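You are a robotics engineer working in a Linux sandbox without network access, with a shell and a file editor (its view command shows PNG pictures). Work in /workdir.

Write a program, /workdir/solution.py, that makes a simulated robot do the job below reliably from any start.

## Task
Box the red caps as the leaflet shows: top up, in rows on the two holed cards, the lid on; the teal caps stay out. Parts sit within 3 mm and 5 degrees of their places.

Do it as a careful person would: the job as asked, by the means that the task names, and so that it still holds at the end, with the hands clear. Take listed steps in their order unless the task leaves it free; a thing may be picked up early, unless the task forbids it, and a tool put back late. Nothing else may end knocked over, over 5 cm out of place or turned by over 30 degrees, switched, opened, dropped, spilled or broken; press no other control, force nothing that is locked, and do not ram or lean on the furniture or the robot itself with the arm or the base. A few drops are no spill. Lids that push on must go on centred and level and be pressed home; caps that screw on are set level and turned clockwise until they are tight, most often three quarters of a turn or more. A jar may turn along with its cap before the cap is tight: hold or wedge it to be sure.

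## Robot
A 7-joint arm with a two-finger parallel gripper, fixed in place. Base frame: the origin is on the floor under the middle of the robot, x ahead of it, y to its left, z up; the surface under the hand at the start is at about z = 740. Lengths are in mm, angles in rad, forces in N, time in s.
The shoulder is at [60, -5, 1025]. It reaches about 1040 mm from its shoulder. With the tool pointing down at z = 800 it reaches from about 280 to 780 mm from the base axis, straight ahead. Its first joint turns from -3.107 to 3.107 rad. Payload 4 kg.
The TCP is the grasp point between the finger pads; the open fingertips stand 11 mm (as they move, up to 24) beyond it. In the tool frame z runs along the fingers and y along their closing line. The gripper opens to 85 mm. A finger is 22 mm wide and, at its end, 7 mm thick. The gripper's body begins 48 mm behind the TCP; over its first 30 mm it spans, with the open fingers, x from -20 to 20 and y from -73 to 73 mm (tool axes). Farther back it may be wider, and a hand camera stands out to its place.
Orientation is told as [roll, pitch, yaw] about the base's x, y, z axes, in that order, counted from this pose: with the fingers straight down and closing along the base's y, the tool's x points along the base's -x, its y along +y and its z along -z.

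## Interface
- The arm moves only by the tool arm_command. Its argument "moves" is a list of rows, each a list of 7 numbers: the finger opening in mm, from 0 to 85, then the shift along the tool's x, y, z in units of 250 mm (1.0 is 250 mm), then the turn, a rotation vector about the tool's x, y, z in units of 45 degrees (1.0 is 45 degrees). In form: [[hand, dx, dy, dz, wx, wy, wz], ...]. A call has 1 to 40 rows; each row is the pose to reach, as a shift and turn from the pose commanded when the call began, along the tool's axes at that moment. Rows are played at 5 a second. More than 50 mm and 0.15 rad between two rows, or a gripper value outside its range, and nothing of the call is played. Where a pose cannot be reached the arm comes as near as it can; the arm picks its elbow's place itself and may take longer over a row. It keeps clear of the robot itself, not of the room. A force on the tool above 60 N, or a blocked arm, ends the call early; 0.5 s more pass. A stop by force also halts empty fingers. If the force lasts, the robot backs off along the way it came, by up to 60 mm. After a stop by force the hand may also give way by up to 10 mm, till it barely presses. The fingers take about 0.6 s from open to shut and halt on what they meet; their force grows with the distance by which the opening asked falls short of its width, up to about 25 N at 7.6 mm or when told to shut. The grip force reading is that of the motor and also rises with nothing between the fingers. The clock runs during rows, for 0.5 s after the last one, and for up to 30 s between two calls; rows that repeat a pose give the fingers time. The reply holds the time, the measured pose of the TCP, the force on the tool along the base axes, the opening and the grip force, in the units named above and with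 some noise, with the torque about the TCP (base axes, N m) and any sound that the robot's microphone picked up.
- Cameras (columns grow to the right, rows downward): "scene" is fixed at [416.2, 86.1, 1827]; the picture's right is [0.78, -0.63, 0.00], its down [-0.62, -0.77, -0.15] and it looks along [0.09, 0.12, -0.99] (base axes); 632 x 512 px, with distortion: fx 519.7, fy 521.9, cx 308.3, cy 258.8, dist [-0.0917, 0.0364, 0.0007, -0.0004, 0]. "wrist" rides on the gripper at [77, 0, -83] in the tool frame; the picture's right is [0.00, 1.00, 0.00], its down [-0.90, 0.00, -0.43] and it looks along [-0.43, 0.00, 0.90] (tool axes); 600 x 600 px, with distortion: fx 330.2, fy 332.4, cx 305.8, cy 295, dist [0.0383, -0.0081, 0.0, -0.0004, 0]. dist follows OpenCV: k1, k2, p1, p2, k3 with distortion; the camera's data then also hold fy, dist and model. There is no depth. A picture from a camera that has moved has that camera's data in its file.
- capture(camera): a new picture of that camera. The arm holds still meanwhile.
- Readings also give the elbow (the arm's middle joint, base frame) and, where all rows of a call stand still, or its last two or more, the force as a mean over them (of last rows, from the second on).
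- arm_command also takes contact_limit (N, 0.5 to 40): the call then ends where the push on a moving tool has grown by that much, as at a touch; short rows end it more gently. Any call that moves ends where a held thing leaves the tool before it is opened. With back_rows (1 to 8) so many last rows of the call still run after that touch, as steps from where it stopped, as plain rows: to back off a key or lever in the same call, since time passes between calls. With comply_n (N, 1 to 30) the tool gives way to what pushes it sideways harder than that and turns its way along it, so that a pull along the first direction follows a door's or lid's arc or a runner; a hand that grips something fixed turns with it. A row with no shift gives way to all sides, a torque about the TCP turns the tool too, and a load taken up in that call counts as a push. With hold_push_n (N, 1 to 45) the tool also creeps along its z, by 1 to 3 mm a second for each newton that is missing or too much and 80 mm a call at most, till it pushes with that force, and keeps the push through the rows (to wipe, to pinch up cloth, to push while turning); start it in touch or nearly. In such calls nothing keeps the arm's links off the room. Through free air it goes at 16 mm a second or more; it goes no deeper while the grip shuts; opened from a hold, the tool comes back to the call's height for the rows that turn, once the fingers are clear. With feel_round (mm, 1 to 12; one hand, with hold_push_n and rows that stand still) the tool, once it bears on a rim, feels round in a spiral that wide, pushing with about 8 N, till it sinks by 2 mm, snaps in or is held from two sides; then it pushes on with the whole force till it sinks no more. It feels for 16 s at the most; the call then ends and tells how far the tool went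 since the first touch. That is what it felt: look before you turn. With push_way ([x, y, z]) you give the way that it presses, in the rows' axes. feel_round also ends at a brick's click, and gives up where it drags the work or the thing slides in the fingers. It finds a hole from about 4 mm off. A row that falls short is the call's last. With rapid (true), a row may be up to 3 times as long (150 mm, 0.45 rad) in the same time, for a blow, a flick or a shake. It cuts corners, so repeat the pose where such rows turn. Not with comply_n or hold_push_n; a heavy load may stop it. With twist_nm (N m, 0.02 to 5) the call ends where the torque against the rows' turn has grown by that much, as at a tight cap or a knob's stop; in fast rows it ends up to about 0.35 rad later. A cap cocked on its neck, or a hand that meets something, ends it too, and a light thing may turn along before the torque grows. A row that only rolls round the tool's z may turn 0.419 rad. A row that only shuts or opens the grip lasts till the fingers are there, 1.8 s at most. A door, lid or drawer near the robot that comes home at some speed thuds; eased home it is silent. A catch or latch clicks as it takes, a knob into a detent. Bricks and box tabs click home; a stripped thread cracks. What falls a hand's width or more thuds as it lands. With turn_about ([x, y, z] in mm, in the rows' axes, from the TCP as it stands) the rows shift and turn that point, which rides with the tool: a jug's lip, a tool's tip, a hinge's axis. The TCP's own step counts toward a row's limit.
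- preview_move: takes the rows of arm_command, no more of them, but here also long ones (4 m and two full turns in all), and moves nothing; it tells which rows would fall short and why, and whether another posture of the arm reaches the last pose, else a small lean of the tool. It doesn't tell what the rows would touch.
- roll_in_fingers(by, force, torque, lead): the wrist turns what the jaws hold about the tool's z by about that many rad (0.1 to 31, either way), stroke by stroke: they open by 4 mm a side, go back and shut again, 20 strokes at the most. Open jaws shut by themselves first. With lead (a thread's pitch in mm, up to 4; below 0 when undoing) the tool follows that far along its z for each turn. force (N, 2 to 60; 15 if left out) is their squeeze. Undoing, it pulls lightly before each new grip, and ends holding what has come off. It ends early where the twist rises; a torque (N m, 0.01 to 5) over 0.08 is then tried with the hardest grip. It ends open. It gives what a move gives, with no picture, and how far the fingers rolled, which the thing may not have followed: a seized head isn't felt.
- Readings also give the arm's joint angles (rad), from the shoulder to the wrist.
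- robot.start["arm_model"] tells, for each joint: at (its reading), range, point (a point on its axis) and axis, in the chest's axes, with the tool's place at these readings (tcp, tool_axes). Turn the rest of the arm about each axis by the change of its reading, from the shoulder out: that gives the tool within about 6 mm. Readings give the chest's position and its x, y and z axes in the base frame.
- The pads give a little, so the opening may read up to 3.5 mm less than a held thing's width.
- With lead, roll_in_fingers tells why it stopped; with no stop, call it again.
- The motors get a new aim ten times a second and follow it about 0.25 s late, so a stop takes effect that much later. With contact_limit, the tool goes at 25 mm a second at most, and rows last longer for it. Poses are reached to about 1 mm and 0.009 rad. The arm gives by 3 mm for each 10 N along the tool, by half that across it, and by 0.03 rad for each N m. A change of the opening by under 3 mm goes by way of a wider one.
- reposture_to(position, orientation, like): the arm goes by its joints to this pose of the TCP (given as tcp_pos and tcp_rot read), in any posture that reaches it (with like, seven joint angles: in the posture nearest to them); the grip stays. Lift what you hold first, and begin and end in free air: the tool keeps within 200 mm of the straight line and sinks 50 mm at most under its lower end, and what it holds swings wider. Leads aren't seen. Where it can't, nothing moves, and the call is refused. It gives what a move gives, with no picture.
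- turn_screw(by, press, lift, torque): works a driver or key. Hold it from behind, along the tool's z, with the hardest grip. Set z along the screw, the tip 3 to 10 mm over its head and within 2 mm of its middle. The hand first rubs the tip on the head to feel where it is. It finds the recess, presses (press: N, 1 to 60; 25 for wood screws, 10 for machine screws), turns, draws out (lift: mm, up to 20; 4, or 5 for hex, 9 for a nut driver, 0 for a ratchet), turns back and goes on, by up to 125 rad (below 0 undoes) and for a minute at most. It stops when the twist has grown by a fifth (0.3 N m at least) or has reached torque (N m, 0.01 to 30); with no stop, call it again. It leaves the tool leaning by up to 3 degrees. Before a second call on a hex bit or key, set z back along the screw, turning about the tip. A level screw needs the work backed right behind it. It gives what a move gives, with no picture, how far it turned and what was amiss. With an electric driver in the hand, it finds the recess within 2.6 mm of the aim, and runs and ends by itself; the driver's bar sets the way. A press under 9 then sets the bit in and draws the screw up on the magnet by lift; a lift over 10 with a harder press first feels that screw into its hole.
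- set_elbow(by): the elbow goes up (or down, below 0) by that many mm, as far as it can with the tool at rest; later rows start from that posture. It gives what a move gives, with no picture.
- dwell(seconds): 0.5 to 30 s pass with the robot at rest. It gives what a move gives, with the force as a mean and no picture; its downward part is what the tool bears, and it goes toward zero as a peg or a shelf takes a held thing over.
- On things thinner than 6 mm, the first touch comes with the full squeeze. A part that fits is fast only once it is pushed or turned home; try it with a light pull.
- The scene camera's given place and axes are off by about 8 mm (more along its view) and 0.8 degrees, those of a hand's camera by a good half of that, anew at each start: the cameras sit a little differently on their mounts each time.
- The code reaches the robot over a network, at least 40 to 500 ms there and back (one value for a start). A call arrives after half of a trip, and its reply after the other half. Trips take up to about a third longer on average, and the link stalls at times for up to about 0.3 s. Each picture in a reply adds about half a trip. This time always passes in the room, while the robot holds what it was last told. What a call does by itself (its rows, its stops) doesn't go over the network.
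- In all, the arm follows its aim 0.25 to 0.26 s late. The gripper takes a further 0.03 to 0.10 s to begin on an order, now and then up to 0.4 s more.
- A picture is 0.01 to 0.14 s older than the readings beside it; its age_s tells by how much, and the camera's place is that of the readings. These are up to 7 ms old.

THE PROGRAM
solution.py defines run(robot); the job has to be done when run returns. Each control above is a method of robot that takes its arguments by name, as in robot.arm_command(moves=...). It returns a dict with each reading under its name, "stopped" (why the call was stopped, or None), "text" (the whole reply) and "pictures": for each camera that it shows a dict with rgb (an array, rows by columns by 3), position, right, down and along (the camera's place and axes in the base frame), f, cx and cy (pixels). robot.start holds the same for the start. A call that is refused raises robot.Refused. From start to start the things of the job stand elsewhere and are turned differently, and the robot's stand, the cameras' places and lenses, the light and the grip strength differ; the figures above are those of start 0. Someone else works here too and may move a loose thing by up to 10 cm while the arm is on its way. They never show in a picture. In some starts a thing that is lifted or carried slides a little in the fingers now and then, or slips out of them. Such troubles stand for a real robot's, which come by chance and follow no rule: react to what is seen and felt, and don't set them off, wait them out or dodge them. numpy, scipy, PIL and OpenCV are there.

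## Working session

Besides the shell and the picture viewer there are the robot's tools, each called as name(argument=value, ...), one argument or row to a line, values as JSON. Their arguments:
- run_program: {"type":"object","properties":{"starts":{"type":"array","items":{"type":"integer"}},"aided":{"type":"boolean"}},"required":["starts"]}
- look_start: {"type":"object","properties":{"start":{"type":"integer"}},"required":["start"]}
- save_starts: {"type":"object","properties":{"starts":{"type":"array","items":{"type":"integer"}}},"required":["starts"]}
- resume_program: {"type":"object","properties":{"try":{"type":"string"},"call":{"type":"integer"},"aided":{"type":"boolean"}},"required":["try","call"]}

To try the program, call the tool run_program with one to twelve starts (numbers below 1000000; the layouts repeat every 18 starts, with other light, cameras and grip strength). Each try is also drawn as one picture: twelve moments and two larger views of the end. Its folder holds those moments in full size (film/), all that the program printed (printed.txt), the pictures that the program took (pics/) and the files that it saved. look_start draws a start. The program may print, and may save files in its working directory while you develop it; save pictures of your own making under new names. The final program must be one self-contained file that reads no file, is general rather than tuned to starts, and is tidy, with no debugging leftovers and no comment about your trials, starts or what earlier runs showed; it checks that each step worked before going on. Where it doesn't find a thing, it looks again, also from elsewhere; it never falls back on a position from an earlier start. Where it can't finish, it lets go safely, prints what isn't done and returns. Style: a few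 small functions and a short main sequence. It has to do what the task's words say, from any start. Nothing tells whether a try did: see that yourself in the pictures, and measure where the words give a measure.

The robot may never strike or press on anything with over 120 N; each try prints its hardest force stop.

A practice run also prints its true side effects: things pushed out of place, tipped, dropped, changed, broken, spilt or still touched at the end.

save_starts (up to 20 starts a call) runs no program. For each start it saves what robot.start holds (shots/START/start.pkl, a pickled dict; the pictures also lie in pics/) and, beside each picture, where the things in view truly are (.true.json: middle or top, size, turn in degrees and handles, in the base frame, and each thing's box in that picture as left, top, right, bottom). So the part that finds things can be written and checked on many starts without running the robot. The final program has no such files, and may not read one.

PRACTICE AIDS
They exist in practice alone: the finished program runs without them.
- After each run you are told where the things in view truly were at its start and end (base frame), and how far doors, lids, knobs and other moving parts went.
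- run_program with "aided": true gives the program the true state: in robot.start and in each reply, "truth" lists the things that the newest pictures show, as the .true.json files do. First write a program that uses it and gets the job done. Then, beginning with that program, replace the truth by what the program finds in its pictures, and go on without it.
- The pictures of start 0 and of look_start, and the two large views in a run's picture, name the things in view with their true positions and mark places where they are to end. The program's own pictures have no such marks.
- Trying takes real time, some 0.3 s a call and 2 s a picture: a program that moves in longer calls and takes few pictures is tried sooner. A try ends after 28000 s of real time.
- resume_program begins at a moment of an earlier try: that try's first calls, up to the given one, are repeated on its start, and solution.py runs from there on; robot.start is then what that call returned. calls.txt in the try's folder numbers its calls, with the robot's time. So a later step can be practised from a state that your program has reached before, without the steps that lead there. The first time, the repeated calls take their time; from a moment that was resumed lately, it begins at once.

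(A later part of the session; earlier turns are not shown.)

run_program(
  starts=[0,1,2,3,4,5,7,8,9,10,11,15],
  aided=true,
)

```text
start 0: the program ran to its end; ended at 1163 s after 659 calls; force stops 0; side effects: none; picture: runs/010_start0/film.png
truly, at the start (base frame, mm): cap carton middle [578.0, 199.0, 767.0], turned -88.0 degrees; holed card middle [753.0, 420.0, 752.0], turned -90.0 degrees; drained cap middle [406.0, 285.0, 750.0], turned -3.0 degrees; drained cap middle [454.0, 145.0, 750.0], turned -42.0 degrees; drained cap middle [643.0, 440.0, 754.0], turned -115.0 degrees; drained cap middle [377.0, 349.0, 750.0], turned -172.0 degrees; drained cap middle [377.0, 475.0, 750.0], turned -73.0 degrees; drained cap middle [636.0, 561.0, 750.0], turned -30.0 degrees; drained cap middle [519.0, 506.0, 750.0], turned 137.0 degrees; drained cap middle [874.0, 419.0, 750.0], turned -174.0 degrees; holed card middle [747.0, 0.0, 752.0], turned -91.0 degrees; drained cap middle [617.0, -101.0, 754.0], turned 48.0 degrees; drained cap middle [375.0, -50.0, 750.0], turned -12.0 degrees; drained cap middle [453.0, -1.0, 750.0], turned -119.0 degrees; drained cap middle [379.0, 112.0, 750.0], turned 16.0 degrees; drained cap middle [411.0, -160.0, 750.0], turned 179.0 degrees
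truly, at the end (base frame, mm): carton lid middle [580.0, 198.0, 798.0], turned -87.0 degrees; drained cap middle [574.0, 342.0, 754.0], turned 110.0 degrees; drained cap middle [522.0, -35.0, 754.0], turned -50.0 degrees; draining tray middle [575.0, -35.0, 746.0], turned -90.0 degrees; draining tray middle [575.0, 395.0, 746.0], turned -90.0 degrees; cap packing leaflet middle [942.0, 132.0, 873.0], turned -90.0 degrees
Trouble: a cap slipped out of the fingers.
Trouble: a card slipped out of the fingers.
Trouble: a cap slipped out of the fingers.
Trouble: a cap slipped out of the fingers.
Trouble: a lid slipped out of the fingers.
Done: both cards and all 16 red caps are in the carton, and the lid is on.

start 1: the program ran to its end; ended at 1484 s after 807 calls; force stops 0; side effects: none; picture: runs/010_start1/film.png
truly, at the start (base frame, mm): cap carton middle [621.0, 63.0, 767.0], turned 94.0 degrees; holed card middle [800.0, 268.0, 752.0], turned -94.0 degrees; drained cap middle [561.0, 265.0, 754.0], turned -91.0 degrees; drained cap middle [734.0, 467.0, 750.0], turned 39.0 degrees; drained cap middle [476.0, -2.0, 750.0], turned -33.0 degrees; drained cap middle [402.0, 113.0, 750.0], turned 133.0 degrees; drained cap middle [408.0, 221.0, 750.0], turned 49.0 degrees; drained cap middle [679.0, 298.0, 754.0], turned -121.0 degrees; drained cap middle [612.0, 483.0, 750.0], turned -39.0 degrees; drained cap middle [347.0, 237.0, 750.0], turned 42.0 degrees; holed card middle [798.0, -121.0, 752.0], turned -90.0 degrees; drained cap middle [477.0, 136.0, 750.0], turned -40.0 degrees; drained cap middle [516.0, -224.0, 750.0], turned -159.0 degrees; drained cap middle [363.0, -103.0, 750.0], turned 69.0 degrees; drained cap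 middle [639.0, -280.0, 750.0], turned -47.0 degrees; drained cap middle [455.0, -216.0, 750.0], turned 166.0 degrees
truly, at the end (base frame, mm): cap carton middle [624.0, 64.0, 767.0], turned 93.0 degrees; carton lid middle [624.0, 64.0, 798.0], turned -87.0 degrees; drained cap middle [572.0, -135.0, 754.0], turned -50.0 degrees; draining tray middle [625.0, -135.0, 746.0], turned -90.0 degrees; drained cap middle [624.0, 242.0, 754.0], turned 110.0 degrees; draining tray middle [625.0, 295.0, 746.0], turned -90.0 degrees; cap packing leaflet middle [982.0, 86.0, 873.0], turned -90.0 degrees
Trouble: a card slipped out of the fingers.
Trouble: it found no way there; nothing moved.
Trouble: a cap slipped out of the fingers.
Trouble: a cap slipped out of the fingers.
Trouble: a cap slipped out of the fingers.
Trouble: a lid slipped out of the fingers.
Trouble: a lid slipped out of the fingers.
Done: both cards and all 16 red caps are in the carton, and the lid is on.

start 2: the program ran to its end; ended at 1767 s after 961 calls; force stops 0; side effects: none; picture: runs/010_start2/film.png
truly, at the start (base frame, mm): cap carton middle [555.0, 179.0, 767.0], turned -91.0 degrees; holed card middle [760.0, 400.0, 752.0], turned -90.0 degrees; drained cap middle [398.0, 399.0, 750.0], turned -10.0 degrees; drained cap middle [475.0, 459.0, 750.0], turned 162.0 degrees; drained cap middle [538.0, 519.0, 750.0], turned -34.0 degrees; drained cap middle [563.0, 424.0, 754.0], turned -110.0 degrees; drained cap middle [439.0, 169.0, 750.0], turned -158.0 degrees; drained cap middle [409.0, 345.0, 750.0], turned 3.0 degrees; drained cap middle [637.0, 389.0, 754.0], turned -171.0 degrees; drained cap middle [634.0, 339.0, 754.0], turned -131.0 degrees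; holed card middle [757.0, -35.0, 752.0], turned -88.0 degrees; drained cap middle [430.0, 56.0, 750.0], turned 60.0 degrees; drained cap middle [354.0, 41.0, 750.0], turned 57.0 degrees; drained cap middle [431.0, -138.0, 750.0], turned -154.0 degrees; drained cap middle [642.0, -99.0, 754.0], turned 1.0 degrees; drained cap middle [445.0, -65.0, 750.0], turned 2.0 degrees
truly, at the end (base frame, mm): cap carton middle [557.0, 176.0, 767.0], turned -90.0 degrees; holed card middle [760.0, 400.0, 752.0], turned -90.0 degrees; drained cap middle [398.0, 399.0, 750.0], turned -10.0 degrees; drained cap middle [475.0, 459.0, 750.0], turned 162.0 degrees; drained cap middle [538.0, 519.0, 750.0], turned -34.0 degrees; drained cap middle [563.0, 424.0, 754.0], turned -110.0 degrees; drained cap middle [582.0, 231.0, 757.0], turned 173.0 degrees; drained cap middle [532.0, 232.0, 757.0], turned 3.0 degrees; drained cap middle [525.0, 119.0, 759.0], turned 93.0 degrees; drained cap middle [582.0, 121.0, 757.0], turned -131.0 degrees; holed card middle [557.0, 176.0, 756.0], turned -90.0 degrees; drained cap middle [583.0, 157.0, 757.0], turned 60.0 degrees; drained cap middle [354.0, 41.0, 750.0], turned 57.0 degrees; drained cap middle [431.0, -138.0, 750.0], turned -154.0 degrees; drained cap middle [642.0, -99.0, 754.0], turned 1.0 degrees; drained cap middle [445.0, -65.0, 750.0], turned 2.0 degrees
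Trouble: a cap slipped out of the fingers.
Trouble: a cap could not be picked up.
Trouble: a cap could not be picked up.
Trouble: a cap could not be picked up.
Trouble: a cap could not be picked up.
Trouble: a cap could not be picked up.
Trouble: a cap could not be picked up.
Trouble: a cap could not be picked up.
Trouble: a cap could not be picked up.
Trouble: a cap could not be picked up.
Trouble: a cap could not be picked up.
Trouble: a cap could not be picked up.
Trouble: a cap could not be picked up.
Trouble: a cap could not be picked up.
Trouble: a cap could not be picked up.
Trouble: a cap could not be picked up.
Trouble: a cap could not be picked up.
Not done: a cap could not be picked up. 1 of 2 cards and 5 of 16 caps are in; the lid is not on.

start 3: the program ran to its end; ended at 1636 s after 920 calls; force stops 0; side effects: none; picture: runs/010_start3/film.png
truly, at the start (base frame, mm): cap carton middle [622.0, 60.0, 767.0], turned -92.0 degrees; holed card middle [812.0, 289.0, 752.0], turned -89.0 degrees; drained cap middle [749.0, 440.0, 750.0], turned 96.0 degrees; drained cap middle [606.0, 309.0, 754.0], turned -29.0 degrees; drained cap middle [573.0, 245.0, 754.0], turned -10.0 degrees; drained cap middle [444.0, 237.0, 750.0], turned 149.0 degrees; drained cap middle [501.0, 289.0, 750.0], turned 59.0 degrees; drained cap middle [677.0, 304.0, 754.0], turned -99.0 degrees; drained cap middle [465.0, 140.0, 750.0], turned -104.0 degrees; drained cap middle [489.0, 359.0, 750.0], turned 89.0 degrees; holed card middle [801.0, -109.0, 752.0], turned -83.0 degrees; drained cap middle [422.0, -91.0, 750.0], turned 0.0 degrees; drained cap middle [459.0, -15.0, 750.0], turned 52.0 degrees; drained cap middle [460.0, 89.0, 750.0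], turned 91.0 degrees; drained cap middle [671.0, -283.0, 750.0], turned 93.0 degrees; drained cap middle [664.0, -202.0, 754.0], turned -57.0 degrees
truly, at the end (base frame, mm): carton lid middle [619.0, 60.0, 798.0], turned -92.0 degrees; drained cap middle [572.0, -135.0, 754.0], turned -50.0 degrees; draining tray middle [625.0, -135.0, 746.0], turned -90.0 degrees; drained cap middle [624.0, 242.0, 754.0], turned 110.0 degrees; draining tray middle [625.0, 295.0, 746.0], turned -90.0 degrees; cap packing leaflet middle [990.0, 96.0, 873.0], turned -91.0 degrees
Trouble: a cap slipped out of the fingers.
Trouble: a card slipped out of the fingers.
Trouble: a card slipped out of the fingers.
Trouble: a cap slipped out of the fingers.
Trouble: a cap slipped out of the fingers.
Trouble: a cap does not stand in its place.
Trouble: a lid slipped out of the fingers.
Done: both cards and all 16 red caps are in the carton, and the lid is on.

start 4: the program ran to its end; ended at 1839 s after 851 calls; force stops 0; side effects: none; picture: runs/010_start4/film.png
truly, at the start (base frame, mm): cap carton middle [567.0, 263.0, 767.0], turned -93.0 degrees; holed card middle [780.0, 528.0, 752.0], turned -73.0 degrees; drained cap middle [378.0, 511.0, 750.0], turned -174.0 degrees; drained cap middle [489.0, 638.0, 750.0], turned -88.0 degrees; drained cap middle [414.0, 586.0, 750.0], turned -42.0 degrees; drained cap middle [580.0, 644.0, 750.0], turned -64.0 degrees; drained cap middle [379.0, 339.0, 750.0], turned 158.0 degrees; drained cap middle [442.0, 307.0, 750.0], turned -50.0 degrees; drained cap middle [549.0, 497.0, 754.0], turned 127.0 degrees; drained cap middle [554.0, 556.0, 754.0], turned -85.0 degrees; holed card middle [757.0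, 83.0, 752.0], turned -92.0 degrees; drained cap middle [459.0, 208.0, 750.0], turned -143.0 degrees; drained cap middle [582.0, 90.0, 754.0], turned -141.0 degrees; drained cap middle [388.0, -42.0, 750.0], turned -173.0 degrees; drained cap middle [629.0, -90.0, 750.0], turned -155.0 degrees; drained cap middle [643.0, 78.0, 754.0], turned -54.0 degrees
truly, at the end (base frame, mm): cap carton middle [567.0, 262.0, 767.0], turned -93.0 degrees; holed card middle [780.0, 528.0, 752.0], turned -73.0 degrees; drained cap middle [378.0, 511.0, 750.0], turned -174.0 degrees; drained cap middle [489.0, 638.0, 750.0], turned -88.0 degrees; drained cap middle [414.0, 586.0, 750.0], turned -42.0 degrees; drained cap middle [580.0, 644.0, 750.0], turned -64.0 degrees; drained cap middle [379.0, 339.0, 750.0], turned 158.0 degrees; drained cap middle [404.0, 429.0, 750.0], turned -26.0 degrees; drained cap middle [549.0, 497.0, 754.0], turned 127.0 degrees; drained cap middle [554.0, 556.0, 754.0], turned -85.0 degrees; holed card middle [567.0, 260.0, 756.0], turned -93.0 degrees; drained cap middle [459.0, 208.0, 750.0], turned -143.0 degrees; drained cap middle [542.0, 237.0, 761.0], turned 113.0 degrees; drained cap middle [388.0, -42.0, 750.0], turned -173.0 degrees; drained cap middle [629.0, -90.0, 750.0], turned -155.0 degrees; drained cap middle [643.0, 78.0, 754.0], turned -54.0 degrees
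Trouble: a card slipped out of the fingers.
Trouble: a cap slipped out of the fingers.
Trouble: a cap slipped out of the fingers.
Trouble: a cap could not be picked up.
Trouble: a cap could not be picked up.
Trouble: a cap does not stand in its place.
Trouble: a cap could not be picked up.
Trouble: a cap could not be picked up.
Trouble: a cap could not be picked up.
Trouble: a cap could not be picked up.
Trouble: a cap could not be picked up.
Trouble: a cap could not be picked up.
Trouble: a cap could not be picked up.
Trouble: a cap could not be picked up.
Trouble: a cap could not be picked up.
Trouble: a cap could not be picked up.
Trouble: a cap could not be picked up.
Not done: a cap could not be picked up. 1 of 2 cards and 0 of 16 caps are in; the lid is not on.

start 5: the program ran to its end; ended at 2208 s after 1070 calls; force stops 0; side effects: none; picture: runs/010_start5/film.png
truly, at the start (base frame, mm): cap carton middle [557.0, 106.0, 767.0], turned -91.0 degrees; holed card middle [752.0, 339.0, 752.0], turned -85.0 degrees; drained cap middle [628.0, 310.0, 754.0], turned 110.0 degrees; drained cap middle [582.0, 463.0, 750.0], turned 7.0 degrees; drained cap middle [581.0, 374.0, 754.0], turned -132.0 degrees; drained cap middle [510.0, 401.0, 754.0], turned 18.0 degrees; drained cap middle [365.0, 283.0, 750.0], turned 139.0 degrees; drained cap middle [665.0, 515.0, 750.0], turned -9.0 degrees; drained cap middle [412.0, 457.0, 750.0], turned 107.0 degrees; drained cap middle [377.0, 366.0, 750.0], turned 87.0 degrees; holed card middle [777.0, -204.0, 752.0], turned 180.0 degrees; drained cap middle [590.0, -231.0, 750.0], turned 150.0 degrees; drained cap middle [428.0, -130.0, 750.0], turned -147.0 degrees; drained cap middle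 [401.0, 200.0, 750.0], turned -164.0 degrees; drained cap middle [780.0, -53.0, 750.0], turned -11.0 degrees; drained cap middle [636.0, -38.0, 754.0], turned -82.0 degrees
truly, at the end (base frame, mm): cap carton middle [556.0, 107.0, 767.0], turned -91.0 degrees; holed card middle [557.0, 106.0, 755.0], turned -91.0 degrees; drained cap middle [531.0, 127.0, 757.0], turned 110.0 degrees; drained cap middle [582.0, 463.0, 750.0], turned 7.0 degrees; drained cap middle [581.0, 374.0, 754.0], turned -132.0 degrees; drained cap middle [510.0, 401.0, 754.0], turned 18.0 degrees; drained cap middle [530.0, 87.0, 757.0], turned 139.0 degrees; drained cap middle [665.0, 515.0, 750.0], turned -9.0 degrees; drained cap middle [412.0, 457.0, 750.0], turned 107.0 degrees; drained cap middle [377.0, 366.0, 750.0], turned 87.0 degrees; holed card middle [777.0, -204.0, 752.0], turned 180.0 degrees; drained cap middle [590.0, -231.0, 750.0], turned 150.0 degrees; drained cap middle [428.0, -130.0, 750.0], turned -147.0 degrees; drained cap middle [582.0, 50.0, 757.0], turned -164.0 degrees; drained cap middle [780.0, -53.0, 750.0], turned -11.0 degrees; drained cap middle [582.0, 85.0, 757.0], turned -82.0 degrees
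Trouble: a card slipped out of the fingers.
Trouble: a cap slipped out of the fingers.
Trouble: a cap slipped out of the fingers.
Trouble: a cap does not stand in its place.
Trouble: a cap does not stand in its place.
Trouble: a cap does not sit right in the fingers.
Trouble: a cap slipped out of the fingers.
Trouble: a cap does not sit right in the fingers.
Trouble: a cap does not sit right in the fingers.
Trouble: a cap does not sit right in the fingers.
Trouble: a cap does not sit right in the fingers.
Trouble: a cap does not sit right in the fingers.
Trouble: a cap does not sit right in the fingers.
Trouble: a cap does not sit right in the fingers.
Trouble: a cap does not sit right in the fingers.
Trouble: a cap does not sit right in the fingers.
Trouble: a cap does not sit right in the fingers.
Not done: a cap does not sit right in the fingers. 1 of 2 cards and 6 of 16 caps are in; the lid is not on.

start 7: the program ran to its end; ended at 2112 s after 1096 calls; force stops 0; side effects: none; picture: runs/010_start7/film.png
truly, at the start (base frame, mm): cap carton middle [573.0, 190.0, 767.0], turned -93.0 degrees; holed card middle [756.0, 390.0, 752.0], turned -91.0 degrees; drained cap middle [471.0, 332.0, 750.0], turned 75.0 degrees; drained cap middle [563.0, 561.0, 750.0], turned -29.0 degrees; drained cap middle [367.0, 284.0, 750.0], turned -99.0 degrees; drained cap middle [567.0, 409.0, 754.0], turned 59.0 degrees; drained cap middle [641.0, 438.0, 754.0], turned 127.0 degrees; drained cap middle [683.0, 526.0, 750.0], turned 4.0 degrees; drained cap middle [619.0, 505.0, 750.0], turned 14.0 degrees; drained cap middle [656.0, 362.0, 754.0], turned 167.0 degrees; holed card middle [747.0, -59.0, 752.0], turned -96.0 degrees; drained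 cap middle [425.0, 320.0, 750.0], turned 120.0 degrees; drained cap middle [657.0, -212.0, 750.0], turned 165.0 degrees; drained cap middle [578.0, -172.0, 750.0], turned 12.0 degrees; drained cap middle [356.0, 38.0, 750.0], turned 168.0 degrees; drained cap middle [428.0, 94.0, 750.0], turned -70.0 degrees
truly, at the end (base frame, mm): cap carton middle [578.0, 187.0, 767.0], turned -94.0 degrees; carton lid middle [578.0, 187.0, 798.0], turned -94.0 degrees; drained cap middle [584.0, 336.0, 754.0], turned 109.0 degrees; drained cap middle [522.0, -35.0, 754.0], turned -50.0 degrees; draining tray middle [575.0, -35.0, 746.0], turned -90.0 degrees; draining tray middle [586.0, 389.0, 746.0], turned -91.0 degrees; cap packing leaflet middle [934.0, 180.0, 873.0], turned -90.0 degrees
Trouble: a card slipped out of the fingers.
Trouble: a cap slipped out of the fingers.
Trouble: a cap slipped out of the fingers.
Trouble: a cap slipped out of the fingers.
Trouble: a cap slipped out of the fingers.
Trouble: no cap could be stood upright.
Trouble: a lid slipped out of the fingers.
Trouble: a lid could not be picked up.
Done: both cards and all 16 red caps are in the carton, and the lid is on.

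start 8: the program ran to its end; ended at 1640 s after 783 calls; force stops 0; side effects: none; picture: runs/010_start8/film.png
truly, at the start (base frame, mm): cap carton middle [566.0, -108.0, 767.0], turned -91.0 degrees; holed card middle [766.0, 102.0, 752.0], turned -91.0 degrees; drained cap middle [536.0, 133.0, 754.0], turned -90.0 degrees; drained cap middle [652.0, 134.0, 754.0], turned -79.0 degrees; drained cap middle [781.0, 225.0, 750.0], turned 45.0 degrees; drained cap middle [383.0, 81.0, 750.0], turned -12.0 degrees; drained cap middle [357.0, 18.0, 750.0], turned 22.0 degrees; drained cap middle [453.0, 187.0, 750.0], turned 16.0 degrees; drained cap middle [653.0, 65.0, 754.0], turned 176.0 degrees; drained cap middle [328.0, -79.0, 750.0], turned -143.0 degrees; holed card middle [756.0, -310.0, 752.0], turned -88.0 degrees; drained cap middle [383.0, -145.0, 750.0], turned -41.0 degrees; drained cap middle [462.0, -475.0, 750.0], turned 178.0 degrees; drained cap middle [664.0, -468.0, 750.0], turned -90.0 degrees; drained cap middle [635.0, -311.0, 754.0], turned -71.0 degrees; drained cap middle [562.0, -461.0, 750.0], turned -109.0 degrees
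truly, at the end (base frame, mm): cap carton middle [568.0, -110.0, 767.0], turned -92.0 degrees; holed card middle [766.0, 102.0, 752.0], turned -91.0 degrees; drained cap middle [652.0, 134.0, 754.0], turned -79.0 degrees; drained cap middle [781.0, 225.0, 750.0], turned 45.0 degrees; drained cap middle [383.0, 81.0, 750.0], turned -12.0 degrees; drained cap middle [357.0, 18.0, 750.0], turned 22.0 degrees; drained cap middle [453.0, 187.0, 750.0], turned 16.0 degrees; drained cap middle [328.0, -79.0, 750.0], turned -143.0 degrees; holed card middle [568.0, -111.0, 756.0], turned -92.0 degrees; drained cap middle [591.0, -50.0, 763.0], turned 47.0 degrees; drained cap middle [462.0, -475.0, 750.0], turned 178.0 degrees; drained cap middle [664.0, -468.0, 750.0], turned -90.0 degrees; drained cap middle [635.0, -311.0, 754.0], turned -71.0 degrees; drained cap middle [562.0, -461.0, 750.0], turned -109.0 degrees; drained cap middle [407.0, -312.0, 750.0], turned -39.0 degrees; drained cap middle [423.0, -405.0, 750.0], turned 64.0 degrees
Trouble: a card slipped out of the fingers.
Trouble: a cap slipped out of the fingers.
Trouble: a cap could not be picked up.
Trouble: a cap could not be picked up.
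Trouble: a cap could not be picked up.
Trouble: a cap could not be picked up.
Trouble: a cap could not be picked up.
Trouble: a cap could not be picked up.
Trouble: a cap could not be picked up.
Trouble: a cap could not be picked up.
Trouble: a cap could not be picked up.
Trouble: a cap could not be picked up.
Trouble: a cap could not be picked up.
Trouble: a cap could not be picked up.
Trouble: a cap could not be picked up.
Trouble: a cap could not be picked up.
Trouble: a cap could not be picked up.
Not done: a cap could not be picked up. 1 of 2 cards and 0 of 16 caps are in; the lid is not on.

start 9: the program ran to its end; ended at 1472 s after 832 calls; force stops 0; side effects: none; picture: runs/010_start9/film.png
truly, at the start (base frame, mm): cap carton middle [575.0, 87.0, 767.0], turned -90.0 degrees; holed card middle [749.0, 292.0, 752.0], turned -88.0 degrees; drained cap middle [620.0, 306.0, 754.0], turned -171.0 degrees; drained cap middle [537.0, 294.0, 754.0], turned -20.0 degrees; drained cap middle [377.0, 286.0, 750.0], turned -67.0 degrees; drained cap middle [740.0, 425.0, 750.0], turned 169.0 degrees; drained cap middle [485.0, 407.0, 750.0], turned 116.0 degrees; drained cap middle [351.0, 138.0, 750.0], turned 133.0 degrees; drained cap middle [512.0, 472.0, 750.0], turned 19.0 degrees; drained cap middle [612.0, 359.0, 754.0], turned 75.0 degrees; holed card middle [757.0, -135.0, 752.0], turned -88.0 degrees; drained cap middle [365.0, -22.0, 750.0], turned 10.0 degrees; drained cap middle [410.0, -205.0, 750.0], turned 25.0 degrees; drained cap middle [638.0, -312.0, 750.0], turned -88.0 degrees; drained cap middle [645.0, -148.0, 754.0], turned -105.0 degrees; drained cap middle [474.0, -259.0, 750.0], turned 153.0 degrees
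truly, at the end (base frame, mm): cap carton middle [579.0, 87.0, 767.0], turned -90.0 degrees; carton lid middle [579.0, 86.0, 798.0], turned -90.0 degrees; drained cap middle [574.0, 242.0, 754.0], turned 110.0 degrees; drained cap middle [527.0, -133.0, 754.0], turned -48.0 degrees; draining tray middle [580.0, -132.0, 746.0], turned -88.0 degrees; draining tray middle [575.0, 295.0, 746.0], turned -90.0 degrees; cap packing leaflet middle [938.0, 95.0, 873.0], turned -89.0 degrees
Trouble: a cap slipped out of the fingers.
Trouble: a cap slipped out of the fingers.
Trouble: a card slipped out of the fingers.
Trouble: a cap slipped out of the fingers.
Trouble: a lid slipped out of the fingers.
Done: both cards and all 16 red caps are in the carton, and the lid is on.

start 10: the program ran to its end; ended at 1607 s after 765 calls; force stops 0; side effects: none; picture: runs/010_start10/film.png
truly, at the start (base frame, mm): cap carton middle [552.0, 252.0, 767.0], turned 6.0 degrees; holed card middle [753.0, 454.0, 752.0], turned -100.0 degrees; drained cap middle [628.0, 583.0, 750.0], turned -145.0 degrees; drained cap middle [355.0, 425.0, 750.0], turned -156.0 degrees; drained cap middle [391.0, 488.0, 750.0], turned -177.0 degrees; drained cap middle [574.0, 448.0, 754.0], turned -14.0 degrees; drained cap middle [761.0, 583.0, 750.0], turned 93.0 degrees; drained cap middle [441.0, 573.0, 750.0], turned -107.0 degrees; drained cap middle [644.0, 418.0, 754.0], turned -30.0 degrees; drained cap middle [335.0, 360.0, 750.0], turned -100.0 degrees; holed card middle [742.0, -9.0, 752.0], turned -88.0 degrees; drained cap middle [606.0, -128.0, 750.0], turned 36.0 degrees; drained cap middle [639.0, 126.0, 750.0], turned 31.0 degrees; drained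 cap middle [389.0, 312.0, 750.0], turned -145.0 degrees; drained cap middle [514.0, 71.0, 754.0], turned -101.0 degrees; drained cap middle [392.0, 220.0, 750.0], turned -135.0 degrees
truly, at the end (base frame, mm): carton lid middle [553.0, 251.0, 798.0], turned 6.0 degrees; drained cap middle [574.0, 392.0, 754.0], turned 110.0 degrees; draining tray middle [575.0, 445.0, 746.0], turned -90.0 degrees; drained cap middle [522.0, 15.0, 754.0], turned -50.0 degrees; draining tray middle [575.0, 15.0, 746.0], turned -90.0 degrees; cap packing leaflet middle [941.0, 227.0, 873.0], turned -89.0 degrees
Trouble: a cap slipped out of the fingers.
Trouble: a cap slipped out of the fingers.
Trouble: a card slipped out of the fingers.
Trouble: a cap slipped out of the fingers.
Trouble: a lid slipped out of the fingers.
Done: both cards and all 16 red caps are in the carton, and the lid is on.

start 11: the program ran to its end; ended at 6346 s after 3412 calls; force stops 0; side effects: none; picture: runs/010_start11/film.png
truly, at the start (base frame, mm): cap carton middle [571.0, 177.0, 767.0], turned -81.0 degrees; holed card middle [754.0, 392.0, 752.0], turned -90.0 degrees; drained cap middle [524.0, 446.0, 754.0], turned -90.0 degrees; drained cap middle [715.0, 557.0, 750.0], turned -104.0 degrees; drained cap middle [429.0, 140.0, 750.0], turned 71.0 degrees; drained cap middle [406.0, 544.0, 750.0], turned -27.0 degrees; drained cap middle [441.0, 421.0, 750.0], turned -144.0 degrees; drained cap middle [638.0, 442.0, 754.0], turned -16.0 degrees; drained cap middle [647.0, 534.0, 750.0], turned 169.0 degrees; drained cap middle [584.0, 424.0, 754.0], turned -169.0 degrees; holed card middle [757.0, -35.0, 752.0], turned -88.0 degrees; drained cap middle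 [454.0, 222.0, 750.0], turned 137.0 degrees; drained cap middle [406.0, 58.0, 750.0], turned 33.0 degrees; drained cap middle [576.0, 16.0, 754.0], turned 30.0 degrees; drained cap middle [386.0, -14.0, 750.0], turned 77.0 degrees; drained cap middle [544.0, -185.0, 750.0], turned -123.0 degrees
truly, at the end (base frame, mm): cap carton middle [573.0, 177.0, 767.0], turned -80.0 degrees; holed card middle [754.0, 392.0, 752.0], turned -90.0 degrees; drained cap middle [527.0, 454.0, 754.0], turned -89.0 degrees; drained cap middle [715.0, 557.0, 750.0], turned -104.0 degrees; drained cap middle [589.0, 236.0, 757.0], turned 70.0 degrees; drained cap middle [538.0, 227.0, 757.0], turned -28.0 degrees; drained cap middle [441.0, 421.0, 750.0], turned -144.0 degrees; drained cap middle [638.0, 442.0, 754.0], turned -16.0 degrees; drained cap middle [647.0, 534.0, 750.0], turned 169.0 degrees; drained cap middle [399.0, 173.0, 750.0], turned 77.0 degrees; holed card middle [573.0, 177.0, 756.0], turned -80.0 degrees; drained cap middle [602.0, 161.0, 757.0], turned 93.0 degrees; drained cap middle [608.0, 126.0, 757.0], turned 33.0 degrees; drained cap middle [595.0, 202.0, 757.0], turned 30.0 degrees; drained cap middle [544.0, -185.0, 750.0], turned -123.0 degrees; drained cap middle [594.0, -94.0, 754.0], turned 61.0 degrees
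Trouble: a cap slipped out of the fingers.
Trouble: a cap slipped out of the fingers.
Trouble: a cap slipped out of the fingers.
Trouble: no cap could be stood upright.
Trouble: no cap could be stood upright.
Trouble: no cap could be stood upright.
Trouble: a cap slipped out of the fingers.
Trouble: no cap could be stood upright.
Trouble: no cap could be stood upright.
Trouble: no cap could be stood upright.
Trouble: no cap could be stood upright.
Trouble: a cap slipped out of the fingers.
Trouble: a cap slipped out of the fingers.
Trouble: no cap could be stood upright.
Trouble: no cap could be stood upright.
Trouble: no cap could be stood upright.
Trouble: a cap slipped out of the fingers.
Not done: a cap slipped out of the fingers. 1 of 2 cards and 5 of 16 caps are in; the lid is not on.

start 15: the program ran to its end; ended at 1968 s after 1044 calls; force stops 0; side effects: none; picture: runs/010_start15/film.png
truly, at the start (base frame, mm): cap carton middle [448.0, 116.0, 767.0], turned 167.0 degrees; holed card middle [808.0, 373.0, 752.0], turned -94.0 degrees; drained cap middle [571.0, 502.0, 750.0], turned -116.0 degrees; drained cap middle [675.0, 295.0, 754.0], turned -165.0 degrees; drained cap middle [536.0, 230.0, 750.0], turned 91.0 degrees; drained cap middle [682.0, 356.0, 754.0], turned 24.0 degrees; drained cap middle [638.0, 118.0, 750.0], turned 131.0 degrees; drained cap middle [700.0, 489.0, 750.0], turned -122.0 degrees; drained cap middle [415.0, 266.0, 750.0], turned -93.0 degrees; drained cap middle [642.0, 514.0, 750.0], turned -106.0 degrees; holed card middle [827.0, -152.0, 752.0], turned -96.0 degrees; drained cap middle [392.0, -58.0, 750.0], turned -46.0 degrees; drained cap middle [686.0, -56.0, 754.0], turned -157.0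 degrees; drained cap middle [618.0, 42.0, 750.0], turned 149.0 degrees; drained cap middle [454.0, 2.0, 750.0], turned 8.0 degrees; drained cap middle [721.0, -240.0, 750.0], turned 23.0 degrees
truly, at the end (base frame, mm): cap carton middle [448.0, 116.0, 767.0], turned 166.0 degrees; carton lid middle [448.0, 117.0, 798.0], turned -14.0 degrees; drained cap middle [624.0, 292.0, 754.0], turned 110.0 degrees; draining tray middle [625.0, -85.0, 746.0], turned -90.0 degrees; draining tray middle [625.0, 345.0, 746.0], turned -90.0 degrees
Trouble: a cap slipped out of the fingers.
Trouble: a card slipped out of the fingers.
Trouble: a cap slipped out of the fingers.
Trouble: a cap slipped out of the fingers.
Trouble: a cap does not stand in its place.
Trouble: a cap does not stand in its place.
Trouble: a lid slipped out of the fingers.
Done: both cards and all 16 red caps are in the carton, and the lid is on.
```

```bash
cd /workdir; for s in 2 4 8; do echo "=== $s"; grep -v "  pic \|settle\|refit car\|TOPS\|measure_grip\|set_down True\|misplaced\|done$" runs/010_start$s/dbg.txt | awk '/DROP cap/{f=1} f' | grep -v "^    \(carton\|lid\|card\)" | cut -c1-200 | head -42; done
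```

```text
=== 2
[168 304s] DROP cap row 12 of 17 at [530.3 169.  858.8]
[169 310s] fill_card raised Trouble('a cap slipped out of the fingers')
[189 335s] relocate_carton True carton mid [556.4 179.  767. ] tilt 0 axis 110 yaw -90 true [556.0, 179.0, 767.0] -90.0 tilt 0
[198 348s] relocate_carton True carton mid [556.2 179.  766.9] tilt 0 axis 111 yaw -90 true [556.0, 179.0, 767.0] -90.0 tilt 0
[198 348s] refit lid True ag 0.99 [731.6 178.2 740.3] r[ 0.  -0.  97.5]
[198 348s] look_again caps 11 + 5 trays 2 teal 2
    cap mid [520.3 124.2 762.8] tilt 8 axis 21 yaw 14 true [519.0, 124.0, 760.0] 98.0 tilt 168
    true tilted [('drained cap', [519.0, 124.0, 760.0], 168)]
[212 384s] refit cap True ag 0.66 [522.1 124.6 770.8] r[-179.    16.5   14.1] true [519.0, 124.0, 760.0] 98.0 tilt 168
[212 384s] examine cap mid [519.2 124.1 760.7] tilt 164 axis -169 yaw 14 true [519.0, 124.0, 760.0] 98.0 tilt 168
[217 394s]   STOP stopped in row 3: the force on the tool changed by as much as was aske [507.8, 121.3, 817.5] F [-1.6, 0.0, 1.3] gap 39.5
[218 396s] close_on raised Trouble('a cap could not be picked up')
[218 396s] fill_card raised Trouble('a cap could not be picked up')
[237 420s] relocate_carton True carton mid [556.7 179.  767. ] tilt 0 axis 116 yaw -90 true [557.0, 179.0, 767.0] -90.0 tilt 0
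[246 434s] relocate_carton True carton mid [556.5 179.  766.9] tilt 0 axis 109 yaw -90 true [557.0, 179.0, 767.0] -90.0 tilt 0
[246 434s] refit lid True ag 0.97 [731.6 178.2 740.2] r[ 0.  -0.  97.5]
[246 434s] look_again caps 11 + 5 trays 2 teal 2
    cap mid [521.8 123.2 763.1] tilt 7 axis 30 yaw 15 true [521.0, 123.0, 760.0] 97.0 tilt 168
    true tilted [('drained cap', [521.0, 123.0, 760.0], 168)]
[260 468s] refit cap True ag 0.63 [523.1 123.7 770.5] r[177.7  10.3   3.8] true [521.0, 123.0, 760.0] 97.0 tilt 168
[260 468s] examine cap mid [521.3 123.1 760.2] tilt 169 axis -164 yaw 4 true [521.0, 123.0, 760.0] 97.0 tilt 168
[266 483s]   STOP stopped in row 4: the force on the tool changed by as much as was aske [517.1, 129.7, 811.6] F [0.3, 1.2, 0.5] gap 39.4
[267 485s] close_on raised Trouble('a cap could not be picked up')
[267 485s] fill_card raised Trouble('a cap could not be picked up')
[287 517s] relocate_carton True carton mid [556.8 179.1 767. ] tilt 0 axis 110 yaw -90 true [557.0, 179.0, 767.0] -90.0 tilt 0
[296 529s] relocate_carton True carton mid [556.5 178.9 766.8] tilt 0 axis 105 yaw -90 true [557.0, 179.0, 767.0] -90.0 tilt 0
[296 529s] refit lid True ag 0.98 [731.6 178.2 740.2] r[ 0.  -0.  97.5]
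[296 529s] look_again caps 11 + 5 trays 2 teal 2
    cap mid [522.3 122.4 762.8] tilt 10 axis 40 yaw 14 true [522.0, 123.0, 759.0] 97.0 tilt 169
    true tilted [('drained cap', [522.0, 123.0, 759.0], 169)]
[310 562s] refit cap True ag 0.64 [523.2 122.7 770.4] r[-178.1    7.8   17.4] true [522.0, 123.0, 759.0] 97.0 tilt 169
[310 562s] examine cap mid [521.7 122.6 760. ] tilt 172 axis -176 yaw 17 true [522.0, 123.0, 759.0] 97.0 tilt 169
[316 577s]   STOP stopped in row 4: the force on the tool changed by as much as was aske [517.5, 127.8, 810.8] F [0.6, 0.3, 0.3] gap 38.7
[317 579s] close_on raised Trouble('a cap could not be picked up')
[317 579s] fill_card raised Trouble('a cap could not be picked up')
[336 610s] relocate_carton True carton mid [556.2 178.2 766.7] tilt 0 axis 106 yaw -90 true [556.0, 178.0, 767.0] -90.0 tilt 0
[345 624s] relocate_carton True carton mid [556.2 178.3 766.9] tilt 0 axis 107 yaw -90 true [556.0, 178.0, 767.0] -90.0 tilt 0
[345 624s] refit lid True ag 1.00 [731.6 178.1 740.3] r[ 0.  -0.  97.5]
[345 624s] look_again caps 11 + 5 trays 2 teal 2
    cap mid [521.9 121.8 763. ] tilt 18 axis -7 yaw -2 true [522.0, 122.0, 759.0] 96.0 tilt 169
    true tilted [('drained cap', [522.0, 122.0, 759.0], 169)]
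[359 656s] examine cap mid [522.6 121.8 762.9] tilt 6 axis -40 yaw -1 true [522.0, 122.0, 759.0] 96.0 tilt 169
=== 4
[124 303s] DROP cap row 14 of 15 at [593.  252.1 847.3]
[125 309s] fill_card raised Trouble('a cap slipped out of the fingers')
[144 337s] relocate_carton True carton mid [567.4 263.6 766.4] tilt 0 axis 105 yaw -93 true [567.0, 263.0, 767.0] -93.0 tilt 0
[153 353s] relocate_carton True carton mid [567.4 263.5 766.3] tilt 0 axis 28 yaw -93 true [567.0, 263.0, 767.0] -93.0 tilt 0
[153 353s] refit lid True ag 0.99 [740.5 276.9 739.8] r[ 0. -0. 97.]
[153 353s] look_again caps 15 + 1 trays 2 teal 2
    cap mid [592.5 213.2 762.3] tilt 9 axis -67 yaw -1 true [593.0, 214.0, 759.0] 151.0 tilt 169
    true tilted [('drained cap', [593.0, 214.0, 759.0], 169)]
[167 392s] refit cap True ag 0.74 [592.6 212.1 770.1] r[-170.6   -0.9    8.2] true [593.0, 214.0, 759.0] 151.0 tilt 169
[167 392s] examine cap mid [592.5 213.8 759.7] tilt 171 axis 93 yaw 8 true [593.0, 214.0, 759.0] 151.0 tilt 169
[176 413s] close_on cap at [592.6 212.1 770.1] err [ 1.1 -1.1 -0.6] w 29.7 head 117 lean -25
[176 413s] DROP cap row 16 of 22 at [494.7 233.8 857.7]
[177 419s] put_down raised Trouble('a cap slipped out of the fingers')
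[177 419s] fill_card raised Trouble('a cap slipped out of the fingers')
[196 452s] relocate_carton True carton mid [567.5 263.6 766.5] tilt 0 axis 77 yaw -93 true [568.0, 264.0, 767.0] -93.0 tilt 0
[205 468s] relocate_carton True carton mid [567.5 263.4 766.3] tilt 0 axis 20 yaw -93 true [568.0, 264.0, 767.0] -93.0 tilt 0
[205 468s] refit lid True ag 0.96 [740.5 276.8 740.1] r[ 0. -0. 97.]
[205 468s] look_again caps 15 + 1 trays 2 teal 2
    cap mid [542.8 240.2 761.7] tilt 88 axis 21 yaw -57 true [542.0, 240.0, 761.0] 113.0 tilt 91
    true tilted [('drained cap', [542.0, 240.0, 761.0], 91)]
[219 504s] examine cap mid [542.3 240.3 760.4] tilt 87 axis 20 yaw -57 true [542.0, 240.0, 761.0] 113.0 tilt 91
[226 518s]   STOP stopped in row 2: the force on the tool changed by as much as was aske [556.2, 244.6, 792.1] F [0.3, 0.2, 0.6] gap 39.8
[227 520s] close_on raised Trouble('a cap could not be picked up')
[227 520s] fill_card raised Trouble('a cap could not be picked up')
[246 554s] relocate_carton True carton mid [568.1 263.9 766.3] tilt 0 axis 88 yaw -93 true [568.0, 264.0, 767.0] -93.0 tilt 0
[255 571s] relocate_carton True carton mid [568.1 263.7 766.3] tilt 0 axis 78 yaw -93 true [568.0, 264.0, 767.0] -93.0 tilt 0
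[255 571s] refit lid True ag 0.98 [740.7 276.7 739.8] r[ 0.  -0.  97.1]
[255 571s] look_again caps 15 + 1 trays 2 teal 2
    cap mid [543.  240.5 761.5] tilt 88 axis 20 yaw 100 true [542.0, 240.0, 761.0] 113.0 tilt 91
    true tilted [('drained cap', [542.0, 240.0, 761.0], 91)]
[269 609s] examine cap mid [543.  240.6 760.8] tilt 86 axis 20 yaw -53 true [542.0, 240.0, 761.0] 113.0 tilt 91
[277 625s]   STOP stopped in row 3: the force on the tool changed by as much as was aske [557.1, 245.1, 791.6] F [-0.4, 0.0, -0.5] gap 39.7
[278 627s] close_on raised Trouble('a cap could not be picked up')
[278 627s] fill_card raised Trouble('a cap could not be picked up')
[297 654s] relocate_carton True carton mid [567.8 263.4 766.4] tilt 0 axis 143 yaw -93 true [568.0, 263.0, 767.0] -93.0 tilt 0
[306 670s] relocate_carton True carton mid [567.8 263.4 766.3] tilt 0 axis 93 yaw -93 true [568.0, 263.0, 767.0] -93.0 tilt 0
[306 670s] refit lid True ag 0.97 [740.5 276.8 739.9] r[ 0.  -0.  97.1]
[306 670s] look_again caps 15 + 1 trays 2 teal 2
    cap mid [542.9 239.  761.6] tilt 88 axis 21 yaw -4 true [542.0, 239.0, 761.0] 113.0 tilt 91
    true tilted [('drained cap', [542.0, 239.0, 761.0], 91)]
[310 692s] fill_card raised Trouble('a cap does not stand in its place')
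[329 720s] relocate_carton True carton mid [567.9 263.4 766.4] tilt 0 axis 131 yaw -93 true [568.0, 263.0, 767.0] -93.0 tilt 0
=== 8
[102 262s] DROP cap row 12 of 17 at [591.8 -99.  858.3]
[103 268s] fill_card raised Trouble('a cap slipped out of the fingers')
[122 295s] relocate_carton True carton mid [ 565.8 -108.8  766.9] tilt 0 axis 113 yaw -91 true [566.0, -108.0, 767.0] -91.0 tilt 0
[131 310s] relocate_carton True carton mid [ 565.6 -108.6  766.7] tilt 0 axis 100 yaw -91 true [566.0, -108.0, 767.0] -91.0 tilt 0
[131 310s] refit lid True ag 1.00 [ 750.9 -120.6  740.2] r[-0.   0.  88.8]
[131 310s] look_again caps 16 + 0 trays 2 teal 2
    cap mid [586.6 -47.5 763.7] tilt 72 axis 125 yaw 171 true [587.0, -48.0, 763.0] 45.0 tilt 107
    true tilted [('drained cap', [587.0, -48.0, 763.0], 107)]
[142 344s] examine cap mid [586.1 -47.1 762.8] tilt 70 axis 123 yaw 112 true [587.0, -48.0, 763.0] 45.0 tilt 107
[147 354s]   STOP stopped in row 3: the force on the tool changed by as much as was aske [576.6, -29.6, 816.6] F [0.1, -0.8, -0.4] gap 39.7
[148 355s] close_on raised Trouble('a cap could not be picked up')
[148 355s] fill_card raised Trouble('a cap could not be picked up')
[167 386s] relocate_carton True carton mid [ 565.6 -109.9  766.9] tilt 0 axis 106 yaw -91 true [566.0, -109.0, 767.0] -91.0 tilt 0
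[176 400s] relocate_carton True carton mid [ 565.4 -109.6  766.6] tilt 0 axis 103 yaw -91 true [566.0, -109.0, 767.0] -91.0 tilt 0
[176 400s] refit lid True ag 0.98 [ 751.  -120.6  740.1] r[-0.   0.  88.9]
[176 400s] look_again caps 16 + 0 trays 2 teal 2
    cap mid [587.8 -48.6 763.1] tilt 71 axis 124 yaw 79 true [588.0, -49.0, 763.0] 48.0 tilt 110
    true tilted [('drained cap', [588.0, -49.0, 763.0], 110)]
[187 433s] examine cap mid [587.5 -48.7 762.3] tilt 71 axis 123 yaw 94 true [588.0, -49.0, 763.0] 48.0 tilt 110
[192 443s]   STOP stopped in row 3: the force on the tool changed by as much as was aske [576.1, -31.9, 815.6] F [-0.5, 0.6, 2.8] gap 39.5
[193 444s] close_on raised Trouble('a cap could not be picked up')
[193 444s] fill_card raised Trouble('a cap could not be picked up')
[213 480s] relocate_carton True carton mid [ 566.  -110.2  766.8] tilt 0 axis 109 yaw -92 true [566.0, -109.0, 767.0] -92.0 tilt 0
[222 496s] relocate_carton True carton mid [ 565.8 -109.8  766.5] tilt 0 axis 109 yaw -92 true [566.0, -109.0, 767.0] -92.0 tilt 0
[222 496s] refit lid True ag 0.99 [ 751.  -120.7  740.5] r[-0.   0.  88.9]
[222 496s] look_again caps 16 + 0 trays 2 teal 2
    cap mid [588.1 -48.9 763.1] tilt 71 axis 124 yaw 103 true [589.0, -49.0, 763.0] 48.0 tilt 110
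    true tilted [('drained cap', [589.0, -49.0, 763.0], 110)]
[233 530s] examine cap mid [587.9 -48.9 762.3] tilt 71 axis 123 yaw 111 true [589.0, -49.0, 763.0] 48.0 tilt 110
[238 539s]   STOP stopped in row 3: the force on the tool changed by as much as was aske [575.0, -30.7, 815.6] F [0.2, 0.5, 2.0] gap 39.6
[239 541s] close_on raised Trouble('a cap could not be picked up')
[239 541s] fill_card raised Trouble('a cap could not be picked up')
[258 566s] relocate_carton True carton mid [ 566.  -110.2  766.7] tilt 0 axis 114 yaw -91 true [566.0, -109.0, 767.0] -92.0 tilt 0
[267 580s] relocate_carton True carton mid [ 565.7 -109.9  766.4] tilt 0 axis 108 yaw -92 true [566.0, -109.0, 767.0] -92.0 tilt 0
[267 580s] refit lid True ag 0.97 [ 751.  -120.7  740. ] r[-0.   0.  88.9]
[267 580s] look_again caps 16 + 0 trays 2 teal 2
    cap mid [588.1 -48.8 763. ] tilt 71 axis 125 yaw 135 true [589.0, -49.0, 763.0] 48.0 tilt 110
    true tilted [('drained cap', [589.0, -49.0, 763.0], 110)]
[278 615s] examine cap mid [587.7 -48.9 762.3] tilt 71 axis 123 yaw 111 true [589.0, -49.0, 763.0] 48.0 tilt 110
[283 625s]   STOP stopped in row 2: the force on the tool changed by as much as was aske [576.5, -31.3, 815.7] F [-0.6, -0.2, 1.6] gap 39.5
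[284 627s] close_on raised Trouble('a cap could not be picked up')
[284 627s] fill_card raised Trouble('a cap could not be picked up')
```

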